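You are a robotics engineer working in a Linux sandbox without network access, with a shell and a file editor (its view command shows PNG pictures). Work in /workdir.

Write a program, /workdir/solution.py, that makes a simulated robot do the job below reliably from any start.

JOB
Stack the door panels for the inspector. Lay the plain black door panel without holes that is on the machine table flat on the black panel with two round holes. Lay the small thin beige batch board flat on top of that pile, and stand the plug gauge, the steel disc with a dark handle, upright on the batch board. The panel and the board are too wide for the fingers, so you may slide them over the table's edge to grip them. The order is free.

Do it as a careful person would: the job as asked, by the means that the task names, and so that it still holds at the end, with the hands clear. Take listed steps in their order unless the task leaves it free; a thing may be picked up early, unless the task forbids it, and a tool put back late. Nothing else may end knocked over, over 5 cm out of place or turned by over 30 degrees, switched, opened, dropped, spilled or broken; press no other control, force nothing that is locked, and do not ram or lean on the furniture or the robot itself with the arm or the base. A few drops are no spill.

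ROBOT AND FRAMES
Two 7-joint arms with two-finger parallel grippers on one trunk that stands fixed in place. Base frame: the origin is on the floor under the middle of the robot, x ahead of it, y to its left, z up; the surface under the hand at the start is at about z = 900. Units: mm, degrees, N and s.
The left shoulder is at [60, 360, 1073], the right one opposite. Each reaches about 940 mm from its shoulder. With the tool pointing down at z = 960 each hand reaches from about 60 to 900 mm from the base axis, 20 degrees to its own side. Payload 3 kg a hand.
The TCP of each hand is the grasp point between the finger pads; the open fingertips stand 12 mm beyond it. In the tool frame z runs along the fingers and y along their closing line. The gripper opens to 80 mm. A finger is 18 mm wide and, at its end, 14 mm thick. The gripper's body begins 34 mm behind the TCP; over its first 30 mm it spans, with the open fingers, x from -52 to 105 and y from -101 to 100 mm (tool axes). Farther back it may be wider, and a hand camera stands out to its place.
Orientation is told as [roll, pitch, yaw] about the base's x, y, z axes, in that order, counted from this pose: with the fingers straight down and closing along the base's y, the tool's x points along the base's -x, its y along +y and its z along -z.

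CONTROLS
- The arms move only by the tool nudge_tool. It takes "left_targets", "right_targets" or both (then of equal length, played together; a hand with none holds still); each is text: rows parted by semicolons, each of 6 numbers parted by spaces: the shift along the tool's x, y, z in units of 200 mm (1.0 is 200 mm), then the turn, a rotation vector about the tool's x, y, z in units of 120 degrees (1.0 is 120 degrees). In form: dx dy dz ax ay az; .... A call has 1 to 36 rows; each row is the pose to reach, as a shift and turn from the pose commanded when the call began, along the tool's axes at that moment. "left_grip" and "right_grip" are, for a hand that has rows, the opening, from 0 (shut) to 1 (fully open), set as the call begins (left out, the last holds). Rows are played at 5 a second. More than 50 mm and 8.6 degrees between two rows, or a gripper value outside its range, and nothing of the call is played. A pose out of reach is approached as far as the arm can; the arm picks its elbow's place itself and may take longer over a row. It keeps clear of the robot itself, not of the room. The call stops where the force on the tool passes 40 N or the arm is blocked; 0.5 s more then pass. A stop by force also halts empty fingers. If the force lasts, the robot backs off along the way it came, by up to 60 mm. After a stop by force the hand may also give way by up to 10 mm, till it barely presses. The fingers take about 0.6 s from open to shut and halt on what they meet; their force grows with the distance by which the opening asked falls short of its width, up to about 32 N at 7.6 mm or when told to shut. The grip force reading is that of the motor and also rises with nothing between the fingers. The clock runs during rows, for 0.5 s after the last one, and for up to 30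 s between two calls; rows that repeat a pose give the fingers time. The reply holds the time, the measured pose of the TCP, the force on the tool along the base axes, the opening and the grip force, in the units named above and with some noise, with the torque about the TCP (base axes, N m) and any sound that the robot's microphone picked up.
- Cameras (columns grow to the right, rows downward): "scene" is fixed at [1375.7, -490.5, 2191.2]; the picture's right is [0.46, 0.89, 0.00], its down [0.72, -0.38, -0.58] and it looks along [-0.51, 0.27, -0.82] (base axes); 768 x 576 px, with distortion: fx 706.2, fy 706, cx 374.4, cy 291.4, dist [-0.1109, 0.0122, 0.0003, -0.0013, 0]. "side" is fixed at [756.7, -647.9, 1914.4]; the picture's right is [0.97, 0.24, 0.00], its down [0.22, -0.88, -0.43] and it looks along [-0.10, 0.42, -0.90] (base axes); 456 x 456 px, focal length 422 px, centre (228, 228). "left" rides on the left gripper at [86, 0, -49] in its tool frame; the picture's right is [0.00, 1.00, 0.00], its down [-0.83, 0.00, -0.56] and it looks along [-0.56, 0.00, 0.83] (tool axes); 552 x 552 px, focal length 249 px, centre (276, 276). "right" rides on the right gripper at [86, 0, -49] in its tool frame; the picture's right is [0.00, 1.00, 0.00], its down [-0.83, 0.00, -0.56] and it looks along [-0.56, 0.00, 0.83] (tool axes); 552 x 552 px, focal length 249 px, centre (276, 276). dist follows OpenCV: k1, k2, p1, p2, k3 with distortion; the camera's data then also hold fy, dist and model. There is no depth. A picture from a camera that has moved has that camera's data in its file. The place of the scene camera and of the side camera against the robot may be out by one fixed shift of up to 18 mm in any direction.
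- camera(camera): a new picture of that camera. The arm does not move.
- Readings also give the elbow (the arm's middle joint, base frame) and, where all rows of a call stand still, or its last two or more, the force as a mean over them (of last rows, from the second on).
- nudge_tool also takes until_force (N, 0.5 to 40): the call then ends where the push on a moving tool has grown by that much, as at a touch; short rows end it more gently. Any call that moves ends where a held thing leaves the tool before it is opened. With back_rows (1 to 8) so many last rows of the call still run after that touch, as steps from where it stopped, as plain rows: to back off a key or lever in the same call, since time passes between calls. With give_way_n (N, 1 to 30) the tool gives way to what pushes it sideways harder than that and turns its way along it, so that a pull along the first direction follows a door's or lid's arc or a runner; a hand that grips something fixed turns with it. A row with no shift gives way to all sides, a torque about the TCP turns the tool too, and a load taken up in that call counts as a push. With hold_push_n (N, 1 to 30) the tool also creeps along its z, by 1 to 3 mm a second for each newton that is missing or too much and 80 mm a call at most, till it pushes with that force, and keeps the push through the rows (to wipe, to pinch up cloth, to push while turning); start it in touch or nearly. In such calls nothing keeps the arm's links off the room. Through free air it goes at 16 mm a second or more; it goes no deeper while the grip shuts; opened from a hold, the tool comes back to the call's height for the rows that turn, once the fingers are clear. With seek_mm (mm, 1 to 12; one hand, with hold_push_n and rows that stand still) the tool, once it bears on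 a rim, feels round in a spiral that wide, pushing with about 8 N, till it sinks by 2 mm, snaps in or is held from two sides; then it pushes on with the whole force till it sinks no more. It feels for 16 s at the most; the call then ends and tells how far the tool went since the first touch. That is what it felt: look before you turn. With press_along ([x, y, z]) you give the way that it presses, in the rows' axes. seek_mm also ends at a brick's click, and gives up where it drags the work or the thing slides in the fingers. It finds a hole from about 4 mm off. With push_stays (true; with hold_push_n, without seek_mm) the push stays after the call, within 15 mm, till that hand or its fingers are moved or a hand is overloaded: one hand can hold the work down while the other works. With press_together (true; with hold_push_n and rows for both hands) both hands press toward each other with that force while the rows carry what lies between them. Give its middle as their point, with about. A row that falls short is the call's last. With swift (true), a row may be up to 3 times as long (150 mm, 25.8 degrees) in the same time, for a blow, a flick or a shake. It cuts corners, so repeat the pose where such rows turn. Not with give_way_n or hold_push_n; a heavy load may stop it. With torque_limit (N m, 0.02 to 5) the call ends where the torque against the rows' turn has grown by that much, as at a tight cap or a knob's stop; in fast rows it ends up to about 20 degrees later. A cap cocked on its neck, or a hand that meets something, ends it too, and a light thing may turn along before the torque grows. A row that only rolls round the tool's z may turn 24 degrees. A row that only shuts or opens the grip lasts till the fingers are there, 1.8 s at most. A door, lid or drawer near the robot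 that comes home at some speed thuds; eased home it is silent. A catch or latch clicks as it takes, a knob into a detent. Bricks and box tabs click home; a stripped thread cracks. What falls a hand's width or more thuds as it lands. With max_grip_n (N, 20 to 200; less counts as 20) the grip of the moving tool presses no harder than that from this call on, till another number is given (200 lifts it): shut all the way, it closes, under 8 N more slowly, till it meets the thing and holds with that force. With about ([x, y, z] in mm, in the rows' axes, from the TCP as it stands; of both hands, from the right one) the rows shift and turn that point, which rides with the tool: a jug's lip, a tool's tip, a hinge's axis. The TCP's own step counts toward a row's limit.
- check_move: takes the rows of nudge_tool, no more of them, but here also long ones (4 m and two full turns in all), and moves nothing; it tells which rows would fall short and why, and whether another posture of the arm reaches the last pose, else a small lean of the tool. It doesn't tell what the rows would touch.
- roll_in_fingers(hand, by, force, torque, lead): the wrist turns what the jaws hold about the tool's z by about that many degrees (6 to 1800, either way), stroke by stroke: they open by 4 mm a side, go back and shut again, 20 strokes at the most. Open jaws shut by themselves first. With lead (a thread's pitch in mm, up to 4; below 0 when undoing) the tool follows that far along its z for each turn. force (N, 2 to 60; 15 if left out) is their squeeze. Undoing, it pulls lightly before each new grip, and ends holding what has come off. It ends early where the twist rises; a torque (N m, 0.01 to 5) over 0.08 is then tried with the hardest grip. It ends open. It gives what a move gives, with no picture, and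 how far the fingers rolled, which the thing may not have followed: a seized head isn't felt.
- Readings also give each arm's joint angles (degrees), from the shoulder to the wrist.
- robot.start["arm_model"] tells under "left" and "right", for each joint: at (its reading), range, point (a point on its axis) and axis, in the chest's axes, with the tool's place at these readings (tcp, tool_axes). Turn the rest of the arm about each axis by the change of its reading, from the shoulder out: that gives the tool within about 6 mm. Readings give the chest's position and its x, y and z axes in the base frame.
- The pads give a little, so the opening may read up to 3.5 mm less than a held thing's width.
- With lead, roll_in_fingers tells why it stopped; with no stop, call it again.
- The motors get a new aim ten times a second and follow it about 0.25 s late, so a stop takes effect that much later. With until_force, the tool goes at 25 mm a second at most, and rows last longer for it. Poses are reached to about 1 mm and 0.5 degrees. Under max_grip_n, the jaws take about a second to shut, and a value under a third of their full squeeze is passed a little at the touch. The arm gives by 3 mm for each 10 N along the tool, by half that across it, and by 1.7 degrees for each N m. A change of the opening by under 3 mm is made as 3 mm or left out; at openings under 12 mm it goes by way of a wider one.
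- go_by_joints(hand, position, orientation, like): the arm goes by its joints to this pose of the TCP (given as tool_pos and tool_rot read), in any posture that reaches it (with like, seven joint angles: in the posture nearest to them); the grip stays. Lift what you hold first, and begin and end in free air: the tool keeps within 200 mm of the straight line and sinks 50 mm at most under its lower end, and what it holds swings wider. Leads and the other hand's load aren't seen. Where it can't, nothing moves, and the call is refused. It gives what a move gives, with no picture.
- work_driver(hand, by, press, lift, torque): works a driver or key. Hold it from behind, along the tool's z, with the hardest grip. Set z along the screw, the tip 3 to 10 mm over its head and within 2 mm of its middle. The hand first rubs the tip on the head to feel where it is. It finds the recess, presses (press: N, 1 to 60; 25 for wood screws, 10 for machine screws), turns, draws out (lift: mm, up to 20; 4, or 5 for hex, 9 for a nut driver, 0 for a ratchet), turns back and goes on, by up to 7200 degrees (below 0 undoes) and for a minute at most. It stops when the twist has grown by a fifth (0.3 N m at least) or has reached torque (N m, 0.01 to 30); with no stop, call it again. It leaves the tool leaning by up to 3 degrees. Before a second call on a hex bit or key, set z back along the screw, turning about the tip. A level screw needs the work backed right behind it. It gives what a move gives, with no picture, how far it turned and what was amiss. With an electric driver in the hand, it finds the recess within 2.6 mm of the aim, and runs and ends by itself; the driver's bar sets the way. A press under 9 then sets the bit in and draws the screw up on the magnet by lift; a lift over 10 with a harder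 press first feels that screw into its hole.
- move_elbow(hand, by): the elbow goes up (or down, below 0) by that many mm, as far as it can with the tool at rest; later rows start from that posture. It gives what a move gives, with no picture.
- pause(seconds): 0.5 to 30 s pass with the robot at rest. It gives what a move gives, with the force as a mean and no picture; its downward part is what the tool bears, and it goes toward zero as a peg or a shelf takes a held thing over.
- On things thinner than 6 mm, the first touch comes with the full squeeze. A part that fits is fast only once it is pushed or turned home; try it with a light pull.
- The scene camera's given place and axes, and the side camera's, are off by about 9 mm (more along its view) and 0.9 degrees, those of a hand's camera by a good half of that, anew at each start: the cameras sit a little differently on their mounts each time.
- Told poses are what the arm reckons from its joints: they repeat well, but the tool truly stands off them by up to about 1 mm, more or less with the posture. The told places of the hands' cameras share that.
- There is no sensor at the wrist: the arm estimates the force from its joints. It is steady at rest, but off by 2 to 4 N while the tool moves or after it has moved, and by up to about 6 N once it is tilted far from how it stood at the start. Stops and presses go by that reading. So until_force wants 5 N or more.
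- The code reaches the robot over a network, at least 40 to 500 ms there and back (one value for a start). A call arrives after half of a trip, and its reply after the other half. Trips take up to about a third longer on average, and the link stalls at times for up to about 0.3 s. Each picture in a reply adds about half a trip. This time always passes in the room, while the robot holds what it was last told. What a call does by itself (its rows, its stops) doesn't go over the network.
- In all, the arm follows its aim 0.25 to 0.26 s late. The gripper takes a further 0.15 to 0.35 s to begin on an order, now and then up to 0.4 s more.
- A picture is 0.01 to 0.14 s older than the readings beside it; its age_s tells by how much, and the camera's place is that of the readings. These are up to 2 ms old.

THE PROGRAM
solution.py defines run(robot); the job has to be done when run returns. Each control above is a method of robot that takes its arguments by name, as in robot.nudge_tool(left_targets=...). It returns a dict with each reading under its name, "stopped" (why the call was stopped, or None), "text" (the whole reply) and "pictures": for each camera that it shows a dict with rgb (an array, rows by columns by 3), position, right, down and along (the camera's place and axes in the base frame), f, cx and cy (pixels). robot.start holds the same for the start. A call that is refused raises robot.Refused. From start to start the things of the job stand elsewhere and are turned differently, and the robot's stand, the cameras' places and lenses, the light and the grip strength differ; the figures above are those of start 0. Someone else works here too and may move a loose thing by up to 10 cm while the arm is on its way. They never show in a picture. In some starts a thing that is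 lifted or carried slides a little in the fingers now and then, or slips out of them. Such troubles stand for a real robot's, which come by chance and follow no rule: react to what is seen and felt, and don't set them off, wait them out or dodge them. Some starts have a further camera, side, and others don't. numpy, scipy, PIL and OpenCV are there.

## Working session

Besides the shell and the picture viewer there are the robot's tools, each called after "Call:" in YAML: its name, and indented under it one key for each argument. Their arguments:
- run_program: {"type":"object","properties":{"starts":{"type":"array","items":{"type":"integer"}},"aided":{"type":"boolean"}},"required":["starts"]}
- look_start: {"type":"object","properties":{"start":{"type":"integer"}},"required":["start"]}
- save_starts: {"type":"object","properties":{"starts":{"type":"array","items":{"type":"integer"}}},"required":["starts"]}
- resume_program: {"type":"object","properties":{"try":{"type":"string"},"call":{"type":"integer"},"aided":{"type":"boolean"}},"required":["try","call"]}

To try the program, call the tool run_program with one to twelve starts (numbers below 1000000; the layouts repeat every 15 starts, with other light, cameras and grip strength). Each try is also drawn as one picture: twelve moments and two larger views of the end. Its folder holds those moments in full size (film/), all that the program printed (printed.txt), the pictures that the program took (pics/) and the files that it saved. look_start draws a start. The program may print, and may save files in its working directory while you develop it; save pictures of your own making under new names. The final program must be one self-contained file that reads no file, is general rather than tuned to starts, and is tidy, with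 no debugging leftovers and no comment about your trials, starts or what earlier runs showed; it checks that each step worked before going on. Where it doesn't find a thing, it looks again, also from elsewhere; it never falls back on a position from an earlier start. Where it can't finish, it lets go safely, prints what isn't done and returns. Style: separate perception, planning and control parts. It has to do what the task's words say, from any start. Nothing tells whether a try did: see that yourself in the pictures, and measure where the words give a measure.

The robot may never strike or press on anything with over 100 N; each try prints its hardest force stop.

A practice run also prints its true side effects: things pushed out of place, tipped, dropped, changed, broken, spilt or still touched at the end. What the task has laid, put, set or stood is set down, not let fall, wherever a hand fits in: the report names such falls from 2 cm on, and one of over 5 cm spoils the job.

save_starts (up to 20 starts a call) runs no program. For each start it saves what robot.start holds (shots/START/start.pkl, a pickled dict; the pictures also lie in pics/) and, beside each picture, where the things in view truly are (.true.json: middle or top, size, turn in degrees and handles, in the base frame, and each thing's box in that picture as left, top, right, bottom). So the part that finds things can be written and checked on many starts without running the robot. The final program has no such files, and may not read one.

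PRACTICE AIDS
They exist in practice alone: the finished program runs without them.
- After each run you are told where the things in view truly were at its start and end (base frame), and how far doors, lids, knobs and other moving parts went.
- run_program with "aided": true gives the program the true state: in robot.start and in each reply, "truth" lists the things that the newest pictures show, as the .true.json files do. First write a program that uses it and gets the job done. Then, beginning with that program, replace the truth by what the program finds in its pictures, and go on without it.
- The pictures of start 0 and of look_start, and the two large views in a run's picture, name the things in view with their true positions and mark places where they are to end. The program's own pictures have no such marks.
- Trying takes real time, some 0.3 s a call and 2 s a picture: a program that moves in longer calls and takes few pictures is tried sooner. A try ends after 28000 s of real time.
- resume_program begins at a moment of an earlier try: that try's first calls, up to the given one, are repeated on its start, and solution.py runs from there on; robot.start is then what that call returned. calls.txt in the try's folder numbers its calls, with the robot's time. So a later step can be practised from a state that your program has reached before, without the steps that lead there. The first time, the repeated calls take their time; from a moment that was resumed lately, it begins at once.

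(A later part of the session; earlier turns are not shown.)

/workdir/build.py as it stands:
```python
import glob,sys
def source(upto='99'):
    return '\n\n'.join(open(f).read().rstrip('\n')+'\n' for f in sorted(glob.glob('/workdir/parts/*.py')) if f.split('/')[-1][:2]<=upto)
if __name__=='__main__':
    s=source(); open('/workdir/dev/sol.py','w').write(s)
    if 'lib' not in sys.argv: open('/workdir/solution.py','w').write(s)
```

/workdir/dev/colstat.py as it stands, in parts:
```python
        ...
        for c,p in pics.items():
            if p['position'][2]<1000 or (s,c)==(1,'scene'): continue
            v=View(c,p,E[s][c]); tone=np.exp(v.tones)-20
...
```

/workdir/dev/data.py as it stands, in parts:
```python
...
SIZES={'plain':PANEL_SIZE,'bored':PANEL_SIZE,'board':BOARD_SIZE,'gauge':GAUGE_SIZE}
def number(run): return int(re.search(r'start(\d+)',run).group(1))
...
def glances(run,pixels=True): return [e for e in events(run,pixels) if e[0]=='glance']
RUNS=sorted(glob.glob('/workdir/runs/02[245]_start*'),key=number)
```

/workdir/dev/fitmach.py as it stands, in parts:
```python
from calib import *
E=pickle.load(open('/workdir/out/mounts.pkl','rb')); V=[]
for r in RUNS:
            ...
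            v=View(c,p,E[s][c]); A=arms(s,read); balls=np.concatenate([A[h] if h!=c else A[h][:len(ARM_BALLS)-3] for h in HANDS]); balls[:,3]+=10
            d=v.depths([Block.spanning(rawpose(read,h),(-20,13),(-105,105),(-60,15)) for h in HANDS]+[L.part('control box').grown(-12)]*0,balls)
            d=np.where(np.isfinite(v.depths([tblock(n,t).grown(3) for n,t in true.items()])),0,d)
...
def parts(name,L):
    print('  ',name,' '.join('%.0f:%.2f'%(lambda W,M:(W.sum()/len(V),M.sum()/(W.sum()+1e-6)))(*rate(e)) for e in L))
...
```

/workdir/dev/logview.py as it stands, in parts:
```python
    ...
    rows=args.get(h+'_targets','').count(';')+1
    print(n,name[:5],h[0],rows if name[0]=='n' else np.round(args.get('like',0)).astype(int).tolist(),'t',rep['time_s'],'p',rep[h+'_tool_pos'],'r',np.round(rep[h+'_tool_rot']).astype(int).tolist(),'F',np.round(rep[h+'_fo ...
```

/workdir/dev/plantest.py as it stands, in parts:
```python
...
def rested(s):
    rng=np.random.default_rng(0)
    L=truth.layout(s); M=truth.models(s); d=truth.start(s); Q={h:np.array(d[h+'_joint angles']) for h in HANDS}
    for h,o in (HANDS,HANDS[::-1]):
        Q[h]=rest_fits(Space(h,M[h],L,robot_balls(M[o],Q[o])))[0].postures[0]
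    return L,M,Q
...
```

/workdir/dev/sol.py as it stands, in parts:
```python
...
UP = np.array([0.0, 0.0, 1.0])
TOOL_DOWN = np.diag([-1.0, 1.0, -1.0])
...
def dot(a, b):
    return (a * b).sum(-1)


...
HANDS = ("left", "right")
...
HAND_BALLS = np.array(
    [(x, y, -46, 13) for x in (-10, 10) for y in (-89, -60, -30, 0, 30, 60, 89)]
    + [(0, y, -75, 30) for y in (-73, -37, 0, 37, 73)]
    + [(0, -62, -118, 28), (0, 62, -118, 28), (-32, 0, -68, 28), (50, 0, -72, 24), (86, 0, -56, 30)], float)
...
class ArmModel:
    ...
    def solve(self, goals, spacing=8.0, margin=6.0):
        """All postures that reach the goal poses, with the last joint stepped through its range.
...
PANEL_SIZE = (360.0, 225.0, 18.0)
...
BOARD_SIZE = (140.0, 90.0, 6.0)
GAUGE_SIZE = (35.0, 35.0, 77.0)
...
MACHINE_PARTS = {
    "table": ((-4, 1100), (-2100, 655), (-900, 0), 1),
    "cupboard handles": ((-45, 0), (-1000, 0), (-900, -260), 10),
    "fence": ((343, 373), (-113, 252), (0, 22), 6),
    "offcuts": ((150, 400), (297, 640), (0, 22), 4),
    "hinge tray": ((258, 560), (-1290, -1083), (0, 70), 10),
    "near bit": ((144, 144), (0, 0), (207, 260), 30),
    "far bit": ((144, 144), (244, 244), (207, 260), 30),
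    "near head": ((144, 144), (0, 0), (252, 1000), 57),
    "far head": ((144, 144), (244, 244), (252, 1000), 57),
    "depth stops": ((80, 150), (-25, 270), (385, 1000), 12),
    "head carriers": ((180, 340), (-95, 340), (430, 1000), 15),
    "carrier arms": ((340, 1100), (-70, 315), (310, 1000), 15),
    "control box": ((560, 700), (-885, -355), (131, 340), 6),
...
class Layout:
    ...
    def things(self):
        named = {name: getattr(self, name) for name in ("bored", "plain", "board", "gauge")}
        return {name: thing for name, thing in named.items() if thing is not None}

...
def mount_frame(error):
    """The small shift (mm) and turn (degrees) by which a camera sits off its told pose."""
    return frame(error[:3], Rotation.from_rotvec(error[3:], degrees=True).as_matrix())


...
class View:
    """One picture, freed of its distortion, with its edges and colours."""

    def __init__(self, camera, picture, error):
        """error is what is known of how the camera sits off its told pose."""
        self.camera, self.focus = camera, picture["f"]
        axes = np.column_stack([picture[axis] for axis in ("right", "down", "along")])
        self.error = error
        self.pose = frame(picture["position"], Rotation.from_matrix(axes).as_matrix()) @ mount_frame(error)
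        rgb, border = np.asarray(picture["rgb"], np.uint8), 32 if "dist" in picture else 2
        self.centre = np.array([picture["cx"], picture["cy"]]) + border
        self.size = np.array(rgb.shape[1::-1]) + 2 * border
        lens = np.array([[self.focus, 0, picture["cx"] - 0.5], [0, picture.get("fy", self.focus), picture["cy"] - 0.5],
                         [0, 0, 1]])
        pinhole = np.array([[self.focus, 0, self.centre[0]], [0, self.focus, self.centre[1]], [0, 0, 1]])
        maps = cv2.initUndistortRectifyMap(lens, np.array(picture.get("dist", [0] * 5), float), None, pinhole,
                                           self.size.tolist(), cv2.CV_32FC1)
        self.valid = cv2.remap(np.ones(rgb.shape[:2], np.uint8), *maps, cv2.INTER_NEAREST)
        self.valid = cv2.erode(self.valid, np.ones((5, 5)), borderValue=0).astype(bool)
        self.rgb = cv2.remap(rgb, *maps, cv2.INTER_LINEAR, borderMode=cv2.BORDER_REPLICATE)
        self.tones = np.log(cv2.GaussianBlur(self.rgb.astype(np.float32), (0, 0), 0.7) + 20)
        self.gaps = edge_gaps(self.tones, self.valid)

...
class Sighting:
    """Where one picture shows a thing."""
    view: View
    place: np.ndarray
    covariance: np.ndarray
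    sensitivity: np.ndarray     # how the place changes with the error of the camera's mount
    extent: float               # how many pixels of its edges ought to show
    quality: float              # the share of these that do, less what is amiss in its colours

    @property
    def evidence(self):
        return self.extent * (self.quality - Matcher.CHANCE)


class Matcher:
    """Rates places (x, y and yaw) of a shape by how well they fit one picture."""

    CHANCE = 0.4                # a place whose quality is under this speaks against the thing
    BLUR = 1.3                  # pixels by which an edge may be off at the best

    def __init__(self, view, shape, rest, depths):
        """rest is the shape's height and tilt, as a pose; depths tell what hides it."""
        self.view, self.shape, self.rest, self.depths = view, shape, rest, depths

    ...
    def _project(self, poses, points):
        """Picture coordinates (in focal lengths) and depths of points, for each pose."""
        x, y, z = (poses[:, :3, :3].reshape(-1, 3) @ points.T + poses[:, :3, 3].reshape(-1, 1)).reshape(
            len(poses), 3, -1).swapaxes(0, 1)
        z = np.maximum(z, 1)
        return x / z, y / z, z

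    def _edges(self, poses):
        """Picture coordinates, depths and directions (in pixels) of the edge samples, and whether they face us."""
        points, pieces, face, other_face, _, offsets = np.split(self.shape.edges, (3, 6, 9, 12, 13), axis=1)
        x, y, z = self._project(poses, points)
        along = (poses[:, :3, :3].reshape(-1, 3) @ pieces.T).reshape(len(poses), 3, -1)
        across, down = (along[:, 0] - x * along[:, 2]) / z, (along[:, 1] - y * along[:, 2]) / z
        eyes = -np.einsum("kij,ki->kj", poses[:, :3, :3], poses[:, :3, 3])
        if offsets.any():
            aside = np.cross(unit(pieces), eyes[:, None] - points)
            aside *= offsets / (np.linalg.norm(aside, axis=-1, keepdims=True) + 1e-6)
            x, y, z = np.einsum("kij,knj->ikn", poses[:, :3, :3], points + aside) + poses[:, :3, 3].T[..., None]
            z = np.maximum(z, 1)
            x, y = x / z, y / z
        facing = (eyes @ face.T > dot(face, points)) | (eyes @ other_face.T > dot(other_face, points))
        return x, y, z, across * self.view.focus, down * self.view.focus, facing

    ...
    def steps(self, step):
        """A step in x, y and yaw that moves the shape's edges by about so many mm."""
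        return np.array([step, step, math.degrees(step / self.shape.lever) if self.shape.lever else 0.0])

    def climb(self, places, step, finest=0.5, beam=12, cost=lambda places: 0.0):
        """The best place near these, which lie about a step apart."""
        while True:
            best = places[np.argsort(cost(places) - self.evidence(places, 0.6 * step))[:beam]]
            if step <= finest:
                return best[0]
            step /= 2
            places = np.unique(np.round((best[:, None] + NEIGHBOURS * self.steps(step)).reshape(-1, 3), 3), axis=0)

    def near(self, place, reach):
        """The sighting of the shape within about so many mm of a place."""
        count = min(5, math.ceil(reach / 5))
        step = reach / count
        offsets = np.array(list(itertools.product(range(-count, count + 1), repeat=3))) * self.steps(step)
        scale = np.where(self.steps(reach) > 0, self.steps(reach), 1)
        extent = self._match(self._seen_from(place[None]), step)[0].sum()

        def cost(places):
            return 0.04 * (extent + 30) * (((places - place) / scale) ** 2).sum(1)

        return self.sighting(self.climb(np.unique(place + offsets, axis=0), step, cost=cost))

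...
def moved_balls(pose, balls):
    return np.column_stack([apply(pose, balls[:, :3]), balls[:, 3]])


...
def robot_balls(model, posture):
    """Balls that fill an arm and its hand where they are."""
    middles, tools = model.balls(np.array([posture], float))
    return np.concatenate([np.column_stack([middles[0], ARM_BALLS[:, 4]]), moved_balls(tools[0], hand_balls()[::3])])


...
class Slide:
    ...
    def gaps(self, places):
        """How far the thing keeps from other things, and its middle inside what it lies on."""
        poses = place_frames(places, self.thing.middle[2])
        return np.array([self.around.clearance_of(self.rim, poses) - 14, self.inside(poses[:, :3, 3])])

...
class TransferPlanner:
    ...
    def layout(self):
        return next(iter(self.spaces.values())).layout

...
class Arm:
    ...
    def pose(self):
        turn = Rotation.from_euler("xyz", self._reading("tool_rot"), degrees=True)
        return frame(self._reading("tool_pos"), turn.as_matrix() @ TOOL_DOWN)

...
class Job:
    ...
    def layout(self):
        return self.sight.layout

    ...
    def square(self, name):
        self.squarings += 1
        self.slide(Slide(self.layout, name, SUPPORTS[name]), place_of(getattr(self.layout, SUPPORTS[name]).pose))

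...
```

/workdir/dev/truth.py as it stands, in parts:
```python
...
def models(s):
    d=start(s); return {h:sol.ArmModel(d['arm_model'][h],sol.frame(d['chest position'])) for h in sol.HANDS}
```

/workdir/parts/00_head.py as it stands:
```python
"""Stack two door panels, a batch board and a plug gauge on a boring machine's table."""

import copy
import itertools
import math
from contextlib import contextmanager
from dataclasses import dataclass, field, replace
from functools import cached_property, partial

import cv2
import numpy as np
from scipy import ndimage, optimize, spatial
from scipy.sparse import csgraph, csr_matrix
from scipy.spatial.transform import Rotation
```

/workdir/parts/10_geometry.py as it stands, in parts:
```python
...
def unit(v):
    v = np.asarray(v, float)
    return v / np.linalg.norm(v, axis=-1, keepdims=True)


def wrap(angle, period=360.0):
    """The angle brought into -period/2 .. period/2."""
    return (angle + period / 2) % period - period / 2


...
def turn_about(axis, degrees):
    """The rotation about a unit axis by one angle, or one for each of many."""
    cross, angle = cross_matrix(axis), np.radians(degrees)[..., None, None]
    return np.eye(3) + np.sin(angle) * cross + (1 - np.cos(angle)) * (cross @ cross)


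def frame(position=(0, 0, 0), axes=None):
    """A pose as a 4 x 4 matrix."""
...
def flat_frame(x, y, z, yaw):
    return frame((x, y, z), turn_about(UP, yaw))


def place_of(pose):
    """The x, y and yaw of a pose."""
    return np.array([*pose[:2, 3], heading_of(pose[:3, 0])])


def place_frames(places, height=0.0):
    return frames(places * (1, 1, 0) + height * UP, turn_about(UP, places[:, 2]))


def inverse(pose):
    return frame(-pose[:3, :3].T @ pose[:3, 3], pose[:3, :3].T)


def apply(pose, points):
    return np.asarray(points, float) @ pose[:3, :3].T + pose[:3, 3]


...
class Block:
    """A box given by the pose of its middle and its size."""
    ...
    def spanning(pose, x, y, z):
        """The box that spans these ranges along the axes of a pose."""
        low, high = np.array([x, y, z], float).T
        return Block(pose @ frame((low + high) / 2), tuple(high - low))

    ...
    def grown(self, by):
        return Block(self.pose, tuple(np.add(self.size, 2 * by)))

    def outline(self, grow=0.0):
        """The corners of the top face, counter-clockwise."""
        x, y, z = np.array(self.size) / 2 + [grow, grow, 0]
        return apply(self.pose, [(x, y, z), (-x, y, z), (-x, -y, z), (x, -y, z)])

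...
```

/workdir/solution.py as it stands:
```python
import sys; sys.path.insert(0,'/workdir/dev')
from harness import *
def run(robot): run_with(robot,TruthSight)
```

```bash
cd /workdir; cat > parts/40_views.py <<'E'
# ======================================================================================
# Perception: pictures
# ======================================================================================

DIRECTIONS = 12             # edges are sorted into this many directions
COLOURS = ("dark", "black", "warm", "not warm", "beige", "blue")
COARSE = 4                  # what hides the table is worked out for every fourth pixel


def mount_frame(error):
    """The small shift (mm) and turn (degrees) by which a camera sits off its told pose."""
    return frame(error[:3], Rotation.from_rotvec(error[3:], degrees=True).as_matrix())


def edge_masks(tones, valid):
    """For each direction, the pixels on an edge that runs about that way."""
    slopes = np.stack([cv2.Sobel(tones, cv2.CV_32F, *order, scale=1e4 / 8) for order in ((1, 0), (0, 1))])
    strongest = (slopes ** 2).sum(0).argmax(-1)
    across, down = np.take_along_axis(slopes, strongest[None, ..., None], -1)[..., 0]
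    faint = max(120.0, 1.5 * float(np.median(np.hypot(across, down)[valid])))
    edges = (cv2.Canny(across.astype(np.int16), down.astype(np.int16), faint, 2 * faint, L2gradient=True) > 0) & valid
    directions = np.degrees(np.arctan2(-across[edges], down[edges]))
    masks = np.zeros((DIRECTIONS, *edges.shape), bool)
    masks[:, edges] = np.abs(wrap(directions - np.arange(DIRECTIONS)[:, None] * 180 / DIRECTIONS, 180)) < 19
    return list(masks)


def colour_masks(rgb, tones):
    """The pixels of each of the COLOURS, with the camera's colour cast taken out."""
    brightness, warmth = rgb.mean(-1), tones[..., 0] - tones[..., 2]
    warmth -= np.percentile(warmth[::COARSE, ::COARSE], 30)
    warm = warmth > 0.17
    return [(brightness < 170) & ~warm, (brightness < 110) & ~warm, warm, ~warm,
            (brightness > 90) & warm, warmth < -0.17]


class View:
    """One picture, freed of its distortion, with its edges and colours."""

    def __init__(self, camera, picture, error):
        """error is what is known of how the camera sits off its told pose."""
        self.camera, self.error, self.focus = camera, error, picture["f"]
        axes = np.column_stack([picture[axis] for axis in ("right", "down", "along")])
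        self.pose = frame(picture["position"], Rotation.from_matrix(axes).as_matrix()) @ mount_frame(error)
        self.rgb, self.valid, self.centre = self._straightened(picture)
        self.size = self.valid.shape[::-1]
        tones = np.log(cv2.GaussianBlur(self.rgb.astype(np.float32), (0, 0), 0.7) + 20)
        # for each direction of edges and each colour: how far each pixel is from the nearest such pixel
        self.gaps = np.array([np.minimum(cv2.distanceTransform(np.uint8(~mask), cv2.DIST_L2, 5), 1000)
                              for mask in edge_masks(tones, self.valid) + colour_masks(self.rgb, tones)])

    @staticmethod
    def _straightened(picture):
        """The picture as a pinhole camera would take it, which of its pixels are real, and its centre."""
        rgb, border = np.asarray(picture["rgb"], np.uint8), 32 if "dist" in picture else 2
        f, cx, cy = picture["f"], picture["cx"] - 0.5, picture["cy"] - 0.5
        lens = np.array([[f, 0, cx], [0, picture.get("fy", f), cy], [0, 0, 1]])
        pinhole = np.array([[f, 0, cx + border], [0, f, cy + border], [0, 0, 1]])
        maps = cv2.initUndistortRectifyMap(lens, np.array(picture.get("dist", [0] * 5), float), None, pinhole,
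                                           [side + 2 * border for side in rgb.shape[1::-1]], cv2.CV_32FC1)
        real = cv2.remap(np.ones(rgb.shape[:2], np.uint8), *maps, cv2.INTER_NEAREST)
        return (cv2.remap(rgb, *maps, cv2.INTER_LINEAR, borderMode=cv2.BORDER_REPLICATE),
                cv2.erode(real, np.ones((5, 5)), borderValue=0) > 0, pinhole[:2, 2])

    @property
    def eye(self):
        return self.pose[:3, 3]

    @cached_property
    def _rays(self):
        columns, rows = np.meshgrid(*(np.arange(COARSE / 2, side + COARSE / 2, COARSE) for side in self.size))
        return np.float32(np.stack([columns - self.centre[0], rows - self.centre[1], np.full(rows.shape, self.focus)],
                                   axis=-1) / self.focus)

    def box_depths(self, blocks):
        """A coarse picture of how far ahead of the camera the nearest of these boxes is."""
        depths = np.full(self._rays.shape[:2], np.inf, np.float32)
        for block in blocks:
            camera = np.float32(inverse(block.pose) @ self.pose)
            with np.errstate(divide="ignore", invalid="ignore"):
                slowness = 1 / np.einsum("ij,rcj->irc", camera[:3, :3], self._rays)
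                middles = -camera[:3, 3, None, None] * slowness
                halves = np.abs(np.float32(block.size)[:, None, None] / 2 * slowness)
                enters, leaves = (middles - halves).max(0), (middles + halves).min(0)
            depths = np.where((0 < enters) & (enters < leaves), np.minimum(depths, enters), depths)
        return depths

    def ball_depths(self, balls):
        """The same for balls."""
        depths, directions = np.full(self._rays.shape[:2], np.inf, np.float32), np.float32(unit(self._rays))
        for middle, radius in zip(np.float32(apply(inverse(self.pose), balls[:, :3])), balls[:, 3]):
            if middle @ middle > radius ** 2:
                hit = directions @ middle > math.sqrt(middle @ middle - radius ** 2)
                depths[hit] = np.minimum(depths[hit], middle[2] - radius / 2)
        return depths
E
cat > parts/42_shapes.py <<'E'
# ======================================================================================
# Perception: what the machine and the things look like
# ======================================================================================

AHEAD, LEFT = np.eye(3)[:2]


@dataclass(frozen=True)
class Shape:
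    """The edges and the spots of colour by which something is known, in its own frame."""
    edges: np.ndarray
    spots: dict                 # colour: points; the first colour is that of its middle, too
    lever: float                # how far its edges are from the axis about which it may be turned
    period: float               # it looks the same after a turn of so many degrees
    stride: float               # mm between the places that a search tries first
    clearness: float            # the share of its edges that a picture usually shows


def edge_rows(points, pieces, face, other_face, weight, offset=0.0):
    """Samples of edges as rows of 14 numbers.

    The point, the piece of edge that it stands for, the normals of the two faces that meet there (it
    shows if one of them does), its weight, and how far aside it is seen (on something round).
    """
    rows = np.zeros((len(points), 14), np.float32)
    for columns, values in zip(np.split(rows, (3, 6, 9, 12, 13), axis=1),
                               (points, pieces, face, other_face, weight, offset)):
        columns[:] = values
    return rows


def line_edge(start, end, spacing, face, other_face, weight=1.0, offset=0.0):
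    way = np.subtract(end, start)
    count = max(1, round(np.linalg.norm(way) / spacing))
    points = start + (np.arange(count)[:, None] + 0.5) / count * way
    return edge_rows(points, way / count, face, other_face, weight, offset)


def rim_edges(corners, spacing, face=None, weight=1.0):
    """A level outline; it shows with that face, or where the wall on its right-hand side does."""
    ends = np.roll(corners, -1, 0)
    return np.concatenate([line_edge(start, end, spacing, wall, wall if face is None else face, weight)
                           for start, end, wall in zip(corners, ends, unit(np.cross(ends - corners, UP)))])


def box_edges(x, y, z, spacing):
    """The top and the foot of a box that spans these ranges."""
    top = Block.spanning(np.eye(4), x, y, z).outline()
    return np.concatenate([rim_edges(top, spacing, UP), rim_edges(top - (z[1] - z[0]) * UP, spacing)])


def ring_edges(middle, radius, count, face=None, weight=1.0):
    outward = turn_about(UP, np.arange(count) * 360 / count)[:, :, 0]
    return edge_rows(middle + radius * outward, np.cross(UP, outward) * 2 * math.pi * radius / count,
                     outward, outward if face is None else face, weight)


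def post_edges(foot, height, radius, spacing):
    """The two sides of an upright cylinder."""
    return np.concatenate([line_edge(foot, foot + height * UP, spacing, AHEAD, -AHEAD, offset=side * radius)
                           for side in (-1, 1)])


def spot_grid(xs, ys, zs):
    return np.array(list(itertools.product(xs, ys, zs)), np.float32)


def panel_shape(bored):
    x, y, z = ((-side / 2, side / 2) for side in PANEL_SIZE)
    field = Block.spanning(np.eye(4), (-132, 132), (-65, 65), z).outline()
    edges = [box_edges(x, y, z, 20), rim_edges(field[::-1], 22, weight=0.6)]
    spots = {"dark": spot_grid((-165, -80, 0, 80, 165), (-80, 0, 80), z[1:])}
    if not bored:
        return Shape(np.concatenate(edges), spots | {"not warm": spot_grid((-121, 121), (-90, 90), z[1:])},
                     180, 180, 20, 0.9)
    holes = spot_grid((-121.5, 121.5), (-90,), z[1:])
    return Shape(np.concatenate(edges + [ring_edges(hole, 17.5, 8, UP) for hole in holes]),
                 spots | {"warm": holes}, 180, 360, 20, 0.9)


def board_shape():
    top = Block(np.eye(4), BOARD_SIZE).outline()
    return Shape(rim_edges(top, 10, UP), {"beige": spot_grid((-60, 0, 60), (-20, 0, 20), top[:1, 2])}, 70, 180, 10, 0.9)


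def gauge_shape():
    foot = -GAUGE_SIZE[2] / 2 * UP
    edges = [post_edges(foot + 22 * UP, 53, 10.5, 6), ring_edges(-foot, 10, 14, UP),
             ring_edges(foot + 12 * UP, 17.5, 20, UP)]
    return Shape(np.concatenate(edges), {"black": spot_grid((0,), (0,), (-5, 10, 25))}, 0, 0, 6, 0.8)


def machine_shape():
    edges = [line_edge((0, -1500, 0), (0, 638, 0), 40, UP, -AHEAD),
             box_edges((347, 373), (-113, 240), (0, 16), 25),                   # the fence
             box_edges((277, 537), (-1270, -1092), (0, 24), 40),                # the hinge tray
             box_edges((564, 602), (-879, -359), (134, 332), 40)]               # the control box
    edges += [line_edge((x, y, 134), (x, y, 332), 30, np.sign(x - 583) * AHEAD, np.sign(y + 619) * LEFT)
              for x in (564, 602) for y in (-879, -359)]
    for head in np.array([(145, 0, 236), (145, 244, 236)]):
        edges += [post_edges(head, 64, 42, 20), ring_edges(head, 42, 14), post_edges(head + 150 * UP, 90, 23, 30)]
    return Shape(np.concatenate(edges), {"blue": spot_grid((330, 480), (-1240, -1180, -1120), (5,))}, 700, 360, 25, 0.7)


SHAPES = {"machine": machine_shape(), "bored": panel_shape(True), "plain": panel_shape(False),
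          "board": board_shape(), "gauge": gauge_shape()}
E
cat > parts/44_search.py <<'E'
# ======================================================================================
# Perception: finding a shape in one picture
# ======================================================================================

NEIGHBOURS = np.array(list(itertools.product((-1, 0, 1), repeat=3)), float)
CHANCE = 0.5                # a place whose quality is under this speaks against the thing


@dataclass(frozen=True)
class Sighting:
    """Where one picture shows a thing."""
    camera: str
    error: np.ndarray           # of the camera's mount, as it was taken to be
    distance: float
    place: np.ndarray
    covariance: np.ndarray
    sensitivity: np.ndarray     # how the place changes with the error of the camera's mount
    extent: float               # how many pixels of its edges ought to show
    share: float                # how much of the whole thing that is
    quality: float              # about 1 if they do show and its colours are right

    @property
    def evidence(self):
        return self.extent * (self.quality - CHANCE)

    @property
    def is_good(self):
        return self.quality > 0.72 and self.extent > 40

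    @property
    def is_whole(self):
        """Whether it is enough to know the thing by."""
        return self.is_good and self.share > 0.55


class Matcher:
    """Rates places (x, y and yaw) of a shape by how well they fit one picture."""

    BLUR = 1.5                  # pixels by which an edge may be off at the best

    def __init__(self, view, shape, rest, depths):
        """rest is the shape's height and tilt, as a pose; depths tell what hides it."""
        self.view, self.shape, self.rest, self.depths = view, shape, rest, depths

    def _poses(self, places, mount=np.eye(4)):
        """The shape's poses in the camera's frame."""
        return np.float32(inverse(self.view.pose @ mount) @ place_frames(places) @ self.rest)

    @staticmethod
    def _turned(poses, vectors):
        return (poses[:, :3, :3].reshape(-1, 3) @ vectors.T).reshape(len(poses), 3, -1).swapaxes(0, 1)

    def _project(self, poses, points):
        """Picture coordinates (in focal lengths) and depths of points, for each pose."""
        x, y, z = self._turned(poses, points) + poses[:, :3, 3].T[..., None]
        z = np.maximum(z, 1)
        return x / z, y / z, z

    def _edges(self, poses, edges):
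        """Picture coordinates, depths and pieces (in pixels) of edge samples, and whether they face the camera."""
        points, pieces, face, other_face, _, offsets = np.split(edges, (3, 6, 9, 12, 13), axis=1)
        x, y, z = self._project(poses, points)
        along = self._turned(poses, pieces)
        across, down = (along[0] - x * along[2]) / z, (along[1] - y * along[2]) / z
        if offsets.any():
            # the plane through the eye and a cylinder's axis has the normal (down, -across, slant)
            slant = y * across - x * down
            aside = offsets.T * np.sqrt(across ** 2 + down ** 2 + slant ** 2) / (across ** 2 + down ** 2 + 1e-12) / z
            x, y = x + aside * down, y - aside * across
        eyes = -np.einsum("kij,ki->kj", poses[:, :3, :3], poses[:, :3, 3])
        facing = (eyes @ face.T > dot(face, points)) | (eyes @ other_face.T > dot(other_face, points))
        return x, y, z, across * self.view.focus, down * self.view.focus, facing

    def _look_up(self, layers, x, y, z, tolerance):
        """Whether the picture can show these points, and how near they come to what is wanted there."""
        view = self.view
        column, row = (np.clip(value * view.focus + np.float32(centre + 0.5), 0, side - 1).astype(np.int32)
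                       for value, centre, side in zip((x, y), view.centre, view.size))
        shown = view.valid[row, column] & (z > 30) & (z < self.depths[row // COARSE, column // COARSE])
        slack = np.maximum(tolerance * view.focus / z, self.BLUR)
        return shown, np.exp(-0.5 * (view.gaps[layers, row, column] / slack) ** 2)

    def _colour(self, poses, colour, points, tolerance):
        return self._look_up(DIRECTIONS + COLOURS.index(colour), *self._project(poses, points), tolerance)

    def _match(self, poses, tolerance, every=1):
        """For each pose: the edge samples' weights, which of them are shown and matched, and the quality."""
        edges = self.shape.edges[::every]
        x, y, z, across, down, facing = self._edges(poses, edges)
        layers = np.rint(np.arctan2(down, across) * (DIRECTIONS / math.pi)).astype(np.int32) % DIRECTIONS
        shown, matches = self._look_up(layers, x, y, z, tolerance)
        lengths = np.minimum(np.hypot(across, down), np.linalg.norm(edges[:, 3:6], axis=1))
        weights = lengths * (every * edges[:, 12]) * facing
        quality = dot(weights * shown, matches) / (dot(weights, shown) + 1e-6) / self.shape.clearness
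        for colour, points in self.shape.spots.items():
            in_sight, right = self._colour(poses, colour, points, tolerance)
            quality -= 1.5 * dot(in_sight, 1 - right) / (in_sight.sum(1) + 0.5)
        return weights, shown, matches, quality

    def evidence(self, places, tolerance, every=1):
        rated = (self._match(self._poses(part), tolerance, every)
                 for part in np.array_split(places, len(places) // 500 + 1))
        return np.concatenate([dot(weights, shown) * (quality - CHANCE) for weights, shown, _, quality in rated])

    def steps(self, step):
        """A step in x, y and yaw that moves the shape's edges by about so many mm."""
        return np.array([step, step, math.degrees(step / self.shape.lever) if self.shape.lever else 0.0])

    def _climb(self, places, step, finest=0.5, cost=lambda places: 0.0):
        """The best place near these, which lie about a step apart."""
        while True:
            best = places[np.argsort(cost(places) - self.evidence(places, 0.6 * step))[:10]]
            if step <= finest:
                return best[0]
            step /= 2
            places = np.unique(np.round((best[:, None] + NEIGHBOURS * self.steps(step)).reshape(-1, 3), 3), axis=0)

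    def near(self, place, reach):
        """The sighting of the shape within about so many mm of a place."""
        count = min(5, math.ceil(reach / 5))
        offsets = np.array(list(itertools.product(range(-count, count + 1), repeat=3))) * self.steps(reach / count)
        weights, shown, _, _ = self._match(self._poses(place[None]), reach)

        def cost(places):
            away = (places - place) / np.maximum(self.steps(reach), 1e-6)
            return 0.04 * (dot(weights, shown) + 30) * dot(away, away)

        return self.sighting(self._climb(np.unique(place + offsets, axis=0), reach / count, cost=cost))

    def likely_places(self, middles):
        """The best few places of the shape with its middle at one of these points, a stride apart."""
        stride, colour = self.shape.stride, next(iter(self.shape.spots))
        places = np.column_stack([middles[:, :2], np.zeros(len(middles))])
        shown, right = self._colour(self._poses(places), colour, self.shape.spots[colour].mean(0)[None], 0.6 * stride)
        yaws = np.arange(0, self.shape.period, self.steps(stride)[2]) if self.shape.lever else np.zeros(1)
        places = (places[(shown & (right > 0.4))[:, 0], None] + yaws[:, None] * UP).reshape(-1, 3)
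        if not len(places):
            return []
        peaks = distinct(places, self.evidence(places, 0.6 * stride, every=2), self.steps(2.5 * stride), 12)
        return [self._climb(peak + NEIGHBOURS * self.steps(stride / 2), stride / 2, finest=1.5) for peak in peaks]

    def sighting(self, place):
        poses = self._poses(place[None])
        (weights,), (shown,), (matches,), (quality,) = self._match(poses, 0.0)
        x, y, z, across, down, _ = self._edges(poses, self.shape.edges)
        moved_x, moved_y = self._edges(np.concatenate(
            [self._poses(place + 0.1 * np.eye(3)),
             *(self._poses(place[None], mount_frame(error)) for error in 0.1 * np.eye(6))]), self.shape.edges)[:2]
        slopes = ((moved_x - x) * down - (moved_y - y) * across) * self.view.focus / 0.1 / (np.hypot(across, down) + 1e-6)
        information = (slopes * (weights * shown * (matches > 0.5)) / 30) @ np.float64(slopes.T)
        covariance = np.linalg.inv(information[:3, :3] + np.eye(3) / 100 ** 2)
        extent = dot(weights, shown)
        colours_shown = all(self._colour(poses, *spots, 0.0)[0].any() for spots in self.shape.spots.items())
        return Sighting(self.view.camera, self.view.error, np.linalg.norm(poses[0, :3, 3]), place, covariance,
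                        covariance @ information[:3, 3:], extent, colours_shown * extent / (weights.sum() + 1e-6), quality)


def distinct(places, scores, apart, most):
    """The best places that differ from each other by more than so much."""
    places, chosen = places[np.argsort(-scores)[:4000]], []
    while len(places) and len(chosen) < most:
        chosen.append(places[0])
        places = places[(np.abs(places - places[0]) > apart).any(1)]
    return chosen
E
cat > parts/45_belief.py <<'E'
# ======================================================================================
# Perception: putting the sightings together
# ======================================================================================

class Belief:
    """The errors of the cameras' mounts and the places of machine and things that fit all sightings best.

    Each time that a thing has been moved, its new place is a new unknown.
    """

    FIXED_MOUNT = (10, 10, 13, 0.7, 0.7, 0.7)       # spreads, in mm and degrees
    HAND_MOUNT = (3.5, 3.5, 4.5, 0.35, 0.35, 0.35)
    NEW_PLACE = (60, 60, 20)
    SIGHTING = (1.0, 1.0, 0.25)                     # of the error that the edges of one sighting share

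    def __init__(self):
        self.guess, self.spreads = np.zeros(0), np.zeros(0)
        self.mean, self.covariance = np.zeros(0), np.zeros((0, 0))
        self.parts = {}                 # camera or thing: which of the unknowns are now its own
        self.sightings = {}             # key: the unknowns of the place, the sighting

    def __getitem__(self, name):
        return self.mean[self.parts[name]]

    def begin(self, name, guess, spreads=NEW_PLACE):
        self.parts[name] = len(self.guess) + np.arange(len(guess))
        self.guess, self.spreads = np.append(self.guess, guess), np.append(self.spreads, spreads)
        self.mean = np.append(self.mean, guess)
        self.covariance = linalg.block_diag(self.covariance, np.diag(np.square(spreads)))

    def mount(self, camera):
        if camera not in self.parts:
            self.begin(camera, np.zeros(6), self.HAND_MOUNT if camera in HANDS else self.FIXED_MOUNT)
        return self[camera]

    def spread(self, name):
        return np.sqrt(np.diag(self.covariance)[self.parts[name]])

    def sightings_of(self, name):
        return [sighting for part, sighting in self.sightings.values() if part is self.parts[name]]

    def _equations(self, parts_and_sightings):
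        """How sightings depend on the unknowns and by how much they are off, in standard deviations."""
        slopes, offs = np.zeros((len(parts_and_sightings), 3, len(self.mean))), []
        for slope, (part, sighting) in zip(slopes, parts_and_sightings):
            scale = np.linalg.inv(np.linalg.cholesky(sighting.covariance + np.diag(np.square(self.SIGHTING))))
            slope[:, part], slope[:, self.parts[sighting.camera]] = scale, scale @ sighting.sensitivity
            offs.append(scale @ (sighting.place - self.mean[part]
                                 - sighting.sensitivity @ (self[sighting.camera] - sighting.error)))
        return slopes.reshape(-1, len(self.mean)), np.concatenate(offs)

    def surprise(self, name, sightings):
        """By how many standard deviations sightings show a thing away from its place."""
        slopes, offs = self._equations([(self.parts[name], sighting) for sighting in sightings])
        staying = slopes @ self.covariance @ slopes.T + np.eye(len(offs))
        freedom = 100 * slopes[:, self.parts[name]]
        return math.sqrt(abs(offs @ (np.linalg.solve(staying, offs) - np.linalg.solve(staying + freedom @ freedom.T, offs))))

    def add(self, name, sightings):
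        """Takes sightings in; those that do not agree with the rest count for little."""
        part = self.parts[name]
        for sighting in sightings:
            key = len(self.sightings) if sighting.camera in HANDS else (sighting.camera, part[0])
            if key not in self.sightings or sighting.evidence > 0.8 * self.sightings[key][1].evidence:
                self.sightings[key] = part, sighting
        slopes, offs = self._equations(list(self.sightings.values()))
        weights, start = np.ones(len(offs)), self.mean
        for _ in range(6):
            self.covariance = np.linalg.inv((slopes.T * weights) @ slopes + np.diag(self.spreads ** -2.0))
            change = self.covariance @ (slopes.T @ (weights * offs) + (self.guess - start) / self.spreads ** 2)
            left = (offs - slopes @ change).reshape(-1, 3)
            weights = np.repeat(1 / (1 + dot(left, left) / 9), 3)
        self.mean = start + change
E
sed -i 's/^from scipy import ndimage, optimize, spatial/from scipy import linalg, ndimage, optimize, spatial/' parts/00_head.py
python3 build.py lib
cat > dev/calib.py <<'E'
"""Mount errors of the recorded runs, from the true places of the things."""
from data import *
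import time
SH=SHAPES
ORDER=['bored','plain','board','gauge']
def tblock(n,t): return Block(flat_frame(*t['centre'],t['yaw']),SIZES[n])
def arms(s,read):
    ms=T.models(s%15); return {h:robot_balls(ms[h],read[h+'_joint angles']) for h in HANDS}
def rawpose(read,h): return frame(read[h+'_tool_pos'],Rotation.from_euler('xyz',read[h+'_tool_rot'],degrees=True).as_matrix()@TOOL_DOWN)
HIDE=["near bit","far bit","near head","far head","head carriers","carrier arms","control box","gantry"]
def hiders(s,read):
    A=arms(s,read); balls=np.concatenate([A[h] for h in HANDS]+[moved_balls(rawpose(read,h),HAND_BALLS) for h in HANDS]); balls[:,3]+=10
    return [Block.spanning(rawpose(read,h),(-20,13),(-105,105),(-60,15)) for h in HANDS],balls
def depths(v,s,read,true,name):
    L=T.layout(s)
    if not hasattr(v,'base'):
        blocks,balls=hiders(s,read); v.robot=np.minimum(v.box_depths(blocks),v.ball_depths(balls))
        v.base=np.minimum(v.robot,v.box_depths([L.part(p).grown(MACHINE_PARTS[p][3]*.85) for p in HIDE]))
    above=[tblock(n,true[n]).grown(3) for n in ORDER[ORDER.index(name)+1:] if n in true] if name in ORDER else [tblock(n,t).grown(3) for n,t in true.items()]
    return np.where(np.isfinite(v.box_depths(above)),0,v.robot if name=='machine' else v.base)
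def usable(true): return {n:t for n,t in true.items() if t['tilt']<1 and t['centre'][2]<(990 if n=='gauge' else 942)}
def holding(read): return any(read[h+'_width']<40 for h in HANDS)
if __name__=='__main__':
  out={}
  for r in RUNS:
    s=number(r); G=glances(r); B=Belief(); t0=time.time()
    for _,call,pics,read,true in G:
        if holding(read): continue
        V=[View(c,p,B.mount(c)) for c,p in pics.items() if p['position'][2]>960]
        for n,t in usable(true).items():
            pl=np.array([*t['centre'][:2],t['yaw']])
            if n not in B.parts or np.abs(B.guess[B.parts[n]]-pl).max()>.3: B.begin(n,pl,(.3,.3,.1))
            S=[Matcher(v,SH[n],frame((0,0,t['centre'][2])),depths(v,s,read,true,n)).near(pl,50 if call<25 and v.camera not in HANDS else 14) for v in V]
            S=[g for g in S if g.is_whole]
            if S: B.add(n,S)
    out[s]={c:B[c].copy() for c in G[0][2]}; _,offs=B._equations(list(B.sightings.values())); res=np.linalg.norm(offs.reshape(-1,3),axis=1)
    print(s,len(res),'med %.1f >4: %d %.0fs'%(np.median(res),(res>4).sum(),time.time()-t0),' '.join('%s %s'%(c[:2],np.round(e,1).tolist()) for c,e in out[s].items() if s in(0,1,11)),flush=True)
  pickle.dump(out,open('/workdir/out/mounts.pkl','wb'))
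E
export OMP_NUM_THREADS=1 OPENBLAS_NUM_THREADS=1; cd dev; timeout 550 python3 calib.py
```

```text
0 47 med 0.7 >4: 0 7s sc [-3.5, -3.3, 14.7, -0.1, -0.3, 0.6] ri [-0.3, -2.5, 3.6, -0.2, -0.3, 0.3] le [-0.3, -5.0, 0.6, 0.5, -0.1, 0.1] si [2.8, -6.1, -0.7, 0.2, 0.1, 0.5]
1 42 med 0.8 >4: 0 7s sc [-1.3, 2.1, -7.6, 1.0, 0.6, -0.9] ri [1.2, -2.3, -4.7, -0.2, 0.1, -0.3] le [-1.9, 2.5, -6.1, -0.1, 0.0, -0.5] si [-3.6, -4.8, 9.0, 0.3, -0.9, -0.2]
2 32 med 1.1 >4: 0 7s 
3 37 med 1.0 >4: 0 7s 
5 36 med 0.8 >4: 0 6s 
6 41 med 1.0 >4: 0 9s 
7 38 med 0.7 >4: 0 7s 
8 41 med 0.9 >4: 0 10s 
9 41 med 0.7 >4: 0 7s 
10 34 med 0.9 >4: 0 7s 
11 44 med 1.1 >4: 0 11s sc [-2.0, 16.1, -5.0, -0.6, 0.6, -0.0] ri [2.5, 0.5, 4.9, -0.1, 0.3, -0.0] le [4.9, 3.5, 9.9, -0.3, -0.4, -0.1] si [0.0, 0.0, 0.0, 0.0, 0.0, 0.0]
12 45 med 0.9 >4: 0 9s 
13 48 med 1.0 >4: 0 8s 
14 39 med 0.9 >4: 1 7s 
34 32 med 0.8 >4: 0 6s 
```

```bash
cd /workdir; cat > parts/46_sight.py <<'E'
# ======================================================================================
# Perception: keeping track of the machine and the things
# ======================================================================================

def machine_places():
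    """All the ways that the machine may stand before the robot."""
    yaws, distances, shifts = np.meshgrid(np.arange(-90, 90.1, 2.5), np.arange(225, 700, 25), np.arange(-400, 1100, 25))
    origins = turn_about(UP, yaws.ravel())[:, :2, :2] @ np.column_stack([distances.ravel(), shifts.ravel()])[..., None]
    return np.column_stack([origins[..., 0], yaws.ravel()])
E
python3 build.py lib; cat > dev/tmach.py <<'E'
from calib import *
from frames import start
for s in map(int,sys.argv[1:]):
    d=start(s); blocks,balls=hiders(s,d); t0=time.time(); true=place_of(T.layout(s).machine); Ms=[]
    for c,p in d['pictures'].items():
        v=View(c,p,np.zeros(6)); Ms.append(Matcher(v,SH['machine'],frame((0,0,900)),np.minimum(v.box_depths(blocks),v.ball_depths(balls))))
    P=machine_places(); ev=sum(m.evidence(P,20,every=3) for m in Ms); t1=time.time()-t0
    peaks=distinct(P,ev,(90,90,7),15); R=[]
    for k,pk in enumerate(peaks):
        S=[m.near(pk,50) for m in Ms]; R.append((sum(g.evidence for g in S),k,pk,S))
    R.sort(key=lambda r:-r[0]); ok=lambda p:np.linalg.norm(p[:2]-true[:2])<75 and abs(p[2]-true[2])<5
    right=[r for r in R if ok(r[2])]; wrong=[r for r in R if not ok(r[2])]
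    print(s,'%.0f/%.0fs'%(t1,time.time()-t0),'right',[(round(r[0]),r[1]) for r in right[:1]],'wrong',round(wrong[0][0]),np.round(apply(inverse(T.layout(s).machine),[*wrong[0][2][:2],900])[:2]),wrong[0][2][2]-true[2],'|',' '.join('%s %d q%.2f'%(g.camera[:2],g.extent,g.quality) for r in right[:1] for g in r[3]),flush=True)
E
export OMP_NUM_THREADS=1 OPENBLAS_NUM_THREADS=1; cd dev; (python3 tmach.py $(seq 0 2 34) > /tmp/a.txt 2>&1 & python3 tmach.py $(seq 1 2 34) > /tmp/b.txt 2>&1; wait); sort -n /tmp/a.txt /tmp/b.txt
```

```text
0 2/4s right [(2917, 0)] wrong 2719 [  0. -84.] 0.0 | sc 2839 q0.95 ri 569 q1.36 le 557 q1.13 si 1076 q1.24
1 2/4s right [(1845, 0)] wrong 1557 [ -17. -130.] -2.5 | sc 1852 q0.75 ri 423 q1.19 le 784 q1.04 si 1312 q1.01
2 2/4s right [(1657, 0)] wrong 834 [87. 41.] -5.0 | sc 1927 q0.68 ri 409 q1.43 le 556 q1.13 si 1213 q0.98
3 2/4s right [(1738, 0)] wrong 1024 [ -12. -115.] 2.5 | sc 1996 q0.88 ri 405 q1.43 le 66 q1.43 si 1754 q0.81
4 2/4s right [(1517, 0)] wrong 1103 [ 25. 116.] 0.0 | sc 2033 q0.82 ri 389 q1.43 le 0 q0.00 si 1362 q0.87
5 2/4s right [(2106, 0)] wrong 1080 [ -35. -163.] 2.5 | sc 2579 q0.77 ri 576 q1.36 le 545 q0.96 si 1315 q1.01
6 2/4s right [(2532, 0)] wrong 1819 [-25. -84.] 0.0 | sc 2893 q0.80 ri 627 q1.27 le 554 q1.12 si 1663 q1.01
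7 2/4s right [(1779, 0)] wrong 1115 [-25. 166.] 0.0 | sc 2250 q0.90 ri 400 q1.37 le 0 q0.00 si 1258 q0.92
8 2/4s right [(1003, 0)] wrong 779 [-51. -39.] 5.0 | sc 2981 q0.57 ri 361 q1.14 le 107 q1.43 si 1178 q0.89
9 2/4s right [(1815, 3)] wrong 1673 [  0. -84.] 0.0 | sc 2105 q0.78 ri 544 q1.41 le 764 q0.97 si 599 q1.10
10 2/4s right [(1847, 0)] wrong 1521 [   0. -134.] 0.0 | sc 3274 q0.73 ri 756 q0.77 le 489 q1.32 si 1297 q0.87
11 2/4s right [(2877, 0)] wrong 1926 [-25. -84.] 0.0 | sc 3061 q0.84 ri 742 q1.25 le 543 q1.28 si 1744 q0.99
12 2/4s right [(2517, 0)] wrong 1926 [  0. -84.] 0.0 | sc 2288 q1.12 ri 745 q0.83 le 492 q1.36 si 751 q1.07
13 2/4s right [(2107, 0)] wrong 1653 [-25. -84.] 0.0 | sc 2512 q0.66 ri 702 q1.23 le 557 q1.21 si 1101 q1.21
14 2/4s right [(2244, 0)] wrong 1766 [ -33. -120.] 2.5 | sc 1735 q0.70 ri 704 q1.14 le 566 q1.27 si 1532 q1.17
15 2/4s right [(3254, 0)] wrong 2115 [ 53. -60.] -5.0 | sc 3652 q0.95 ri 575 q1.39 le 980 q0.99 si 1895 q0.83
16 2/4s right [(2743, 0)] wrong 1737 [ -33. -113.] 2.5 | sc 2904 q1.15 ri 350 q1.30 le 366 q0.94 si 1488 q0.78
17 2/4s right [(2296, 0)] wrong 1528 [   0. -159.] 0.0 | sc 2134 q1.01 ri 445 q1.43 le 621 q1.10 si 1197 q0.85
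18 2/5s right [(2333, 0)] wrong 1763 [ -0. 191.] 0.0 | sc 2477 q0.99 ri 437 q1.41 le 644 q1.11 si 1642 q0.70
19 2/4s right [(2379, 0)] wrong 1333 [64. 64.] -5.0 | sc 2105 q1.08 ri 441 q1.30 le 359 q1.19 si 1564 q0.85
20 2/5s right [(2968, 0)] wrong 2383 [   0. -159.] 0.0 | sc 2769 q0.95 ri 558 q1.39 le 742 q0.80 si 1887 q1.03
21 2/4s right [(3475, 0)] wrong 2586 [-24. 108.] 2.5 | sc 2645 q1.06 ri 848 q1.22 le 574 q1.43 si 1684 q1.00
22 2/4s right [(1170, 0)] wrong 792 [ -49. -114.] 5.0 | sc 2029 q0.74 ri 443 q1.41 le 102 q1.30 si 1488 q0.63
23 2/4s right [(2192, 0)] wrong 1606 [ -33. -161.] 2.5 | sc 2158 q0.86 ri 394 q1.41 le 329 q1.19 si 1739 q0.98
24 2/4s right [(2192, 0)] wrong 1625 [ -33. -116.] 2.5 | sc 2821 q0.70 ri 555 q1.43 le 549 q1.21 si 1587 q0.95
25 2/5s right [(1692, 0)] wrong 1357 [ 24. -79.] -2.5 | sc 2844 q0.53 ri 801 q1.12 le 524 q1.25 si 1703 q0.92
26 2/4s right [(2404, 0)] wrong 1871 [  0. -84.] 0.0 | sc 3079 q0.69 ri 525 q1.32 le 456 q1.31 si 1894 q1.04
27 2/4s right [(2047, 0)] wrong 984 [-27. -88.] 7.5 | sc 2386 q0.90 ri 283 q1.29 le 328 q1.16 si 1225 q1.03
28 2/5s right [(2716, 0)] wrong 2403 [ 0. 91.] 0.0 | sc 2516 q0.78 ri 552 q1.34 le 1153 q1.10 si 1396 q1.11
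29 2/4s right [(2527, 0)] wrong 2093 [  0. -84.] 0.0 | sc 2636 q0.85 ri 628 q1.32 le 744 q1.15 si 1548 q0.88
30 2/4s right [(2690, 0)] wrong 1982 [   0. -109.] 0.0 | sc 2218 q1.07 ri 535 q1.41 le 443 q0.76 si 1712 q0.98
31 2/4s right [(2266, 0)] wrong 1809 [58. 44.] -5.0 | sc 2562 q0.99 ri 428 q1.26 le 700 q0.80 si 1129 q0.92
32 2/5s right [(1971, 0)] wrong 1206 [89. 66.] -5.0 | sc 1844 q0.88 ri 418 q1.43 le 509 q1.23 si 1439 q0.85
33 2/4s right [(1447, 1)] wrong 252 [-10.  63.] -7.5 | sc 1952 q0.61 ri 405 q1.40 le 421 q1.33 si 820 q1.13
34 2/4s right [(1349, 4)] wrong 1144 [-25. 141.] 0.0 | sc 2293 q0.63 ri 421 q1.28 le 398 q1.26 si 780 q1.03
```

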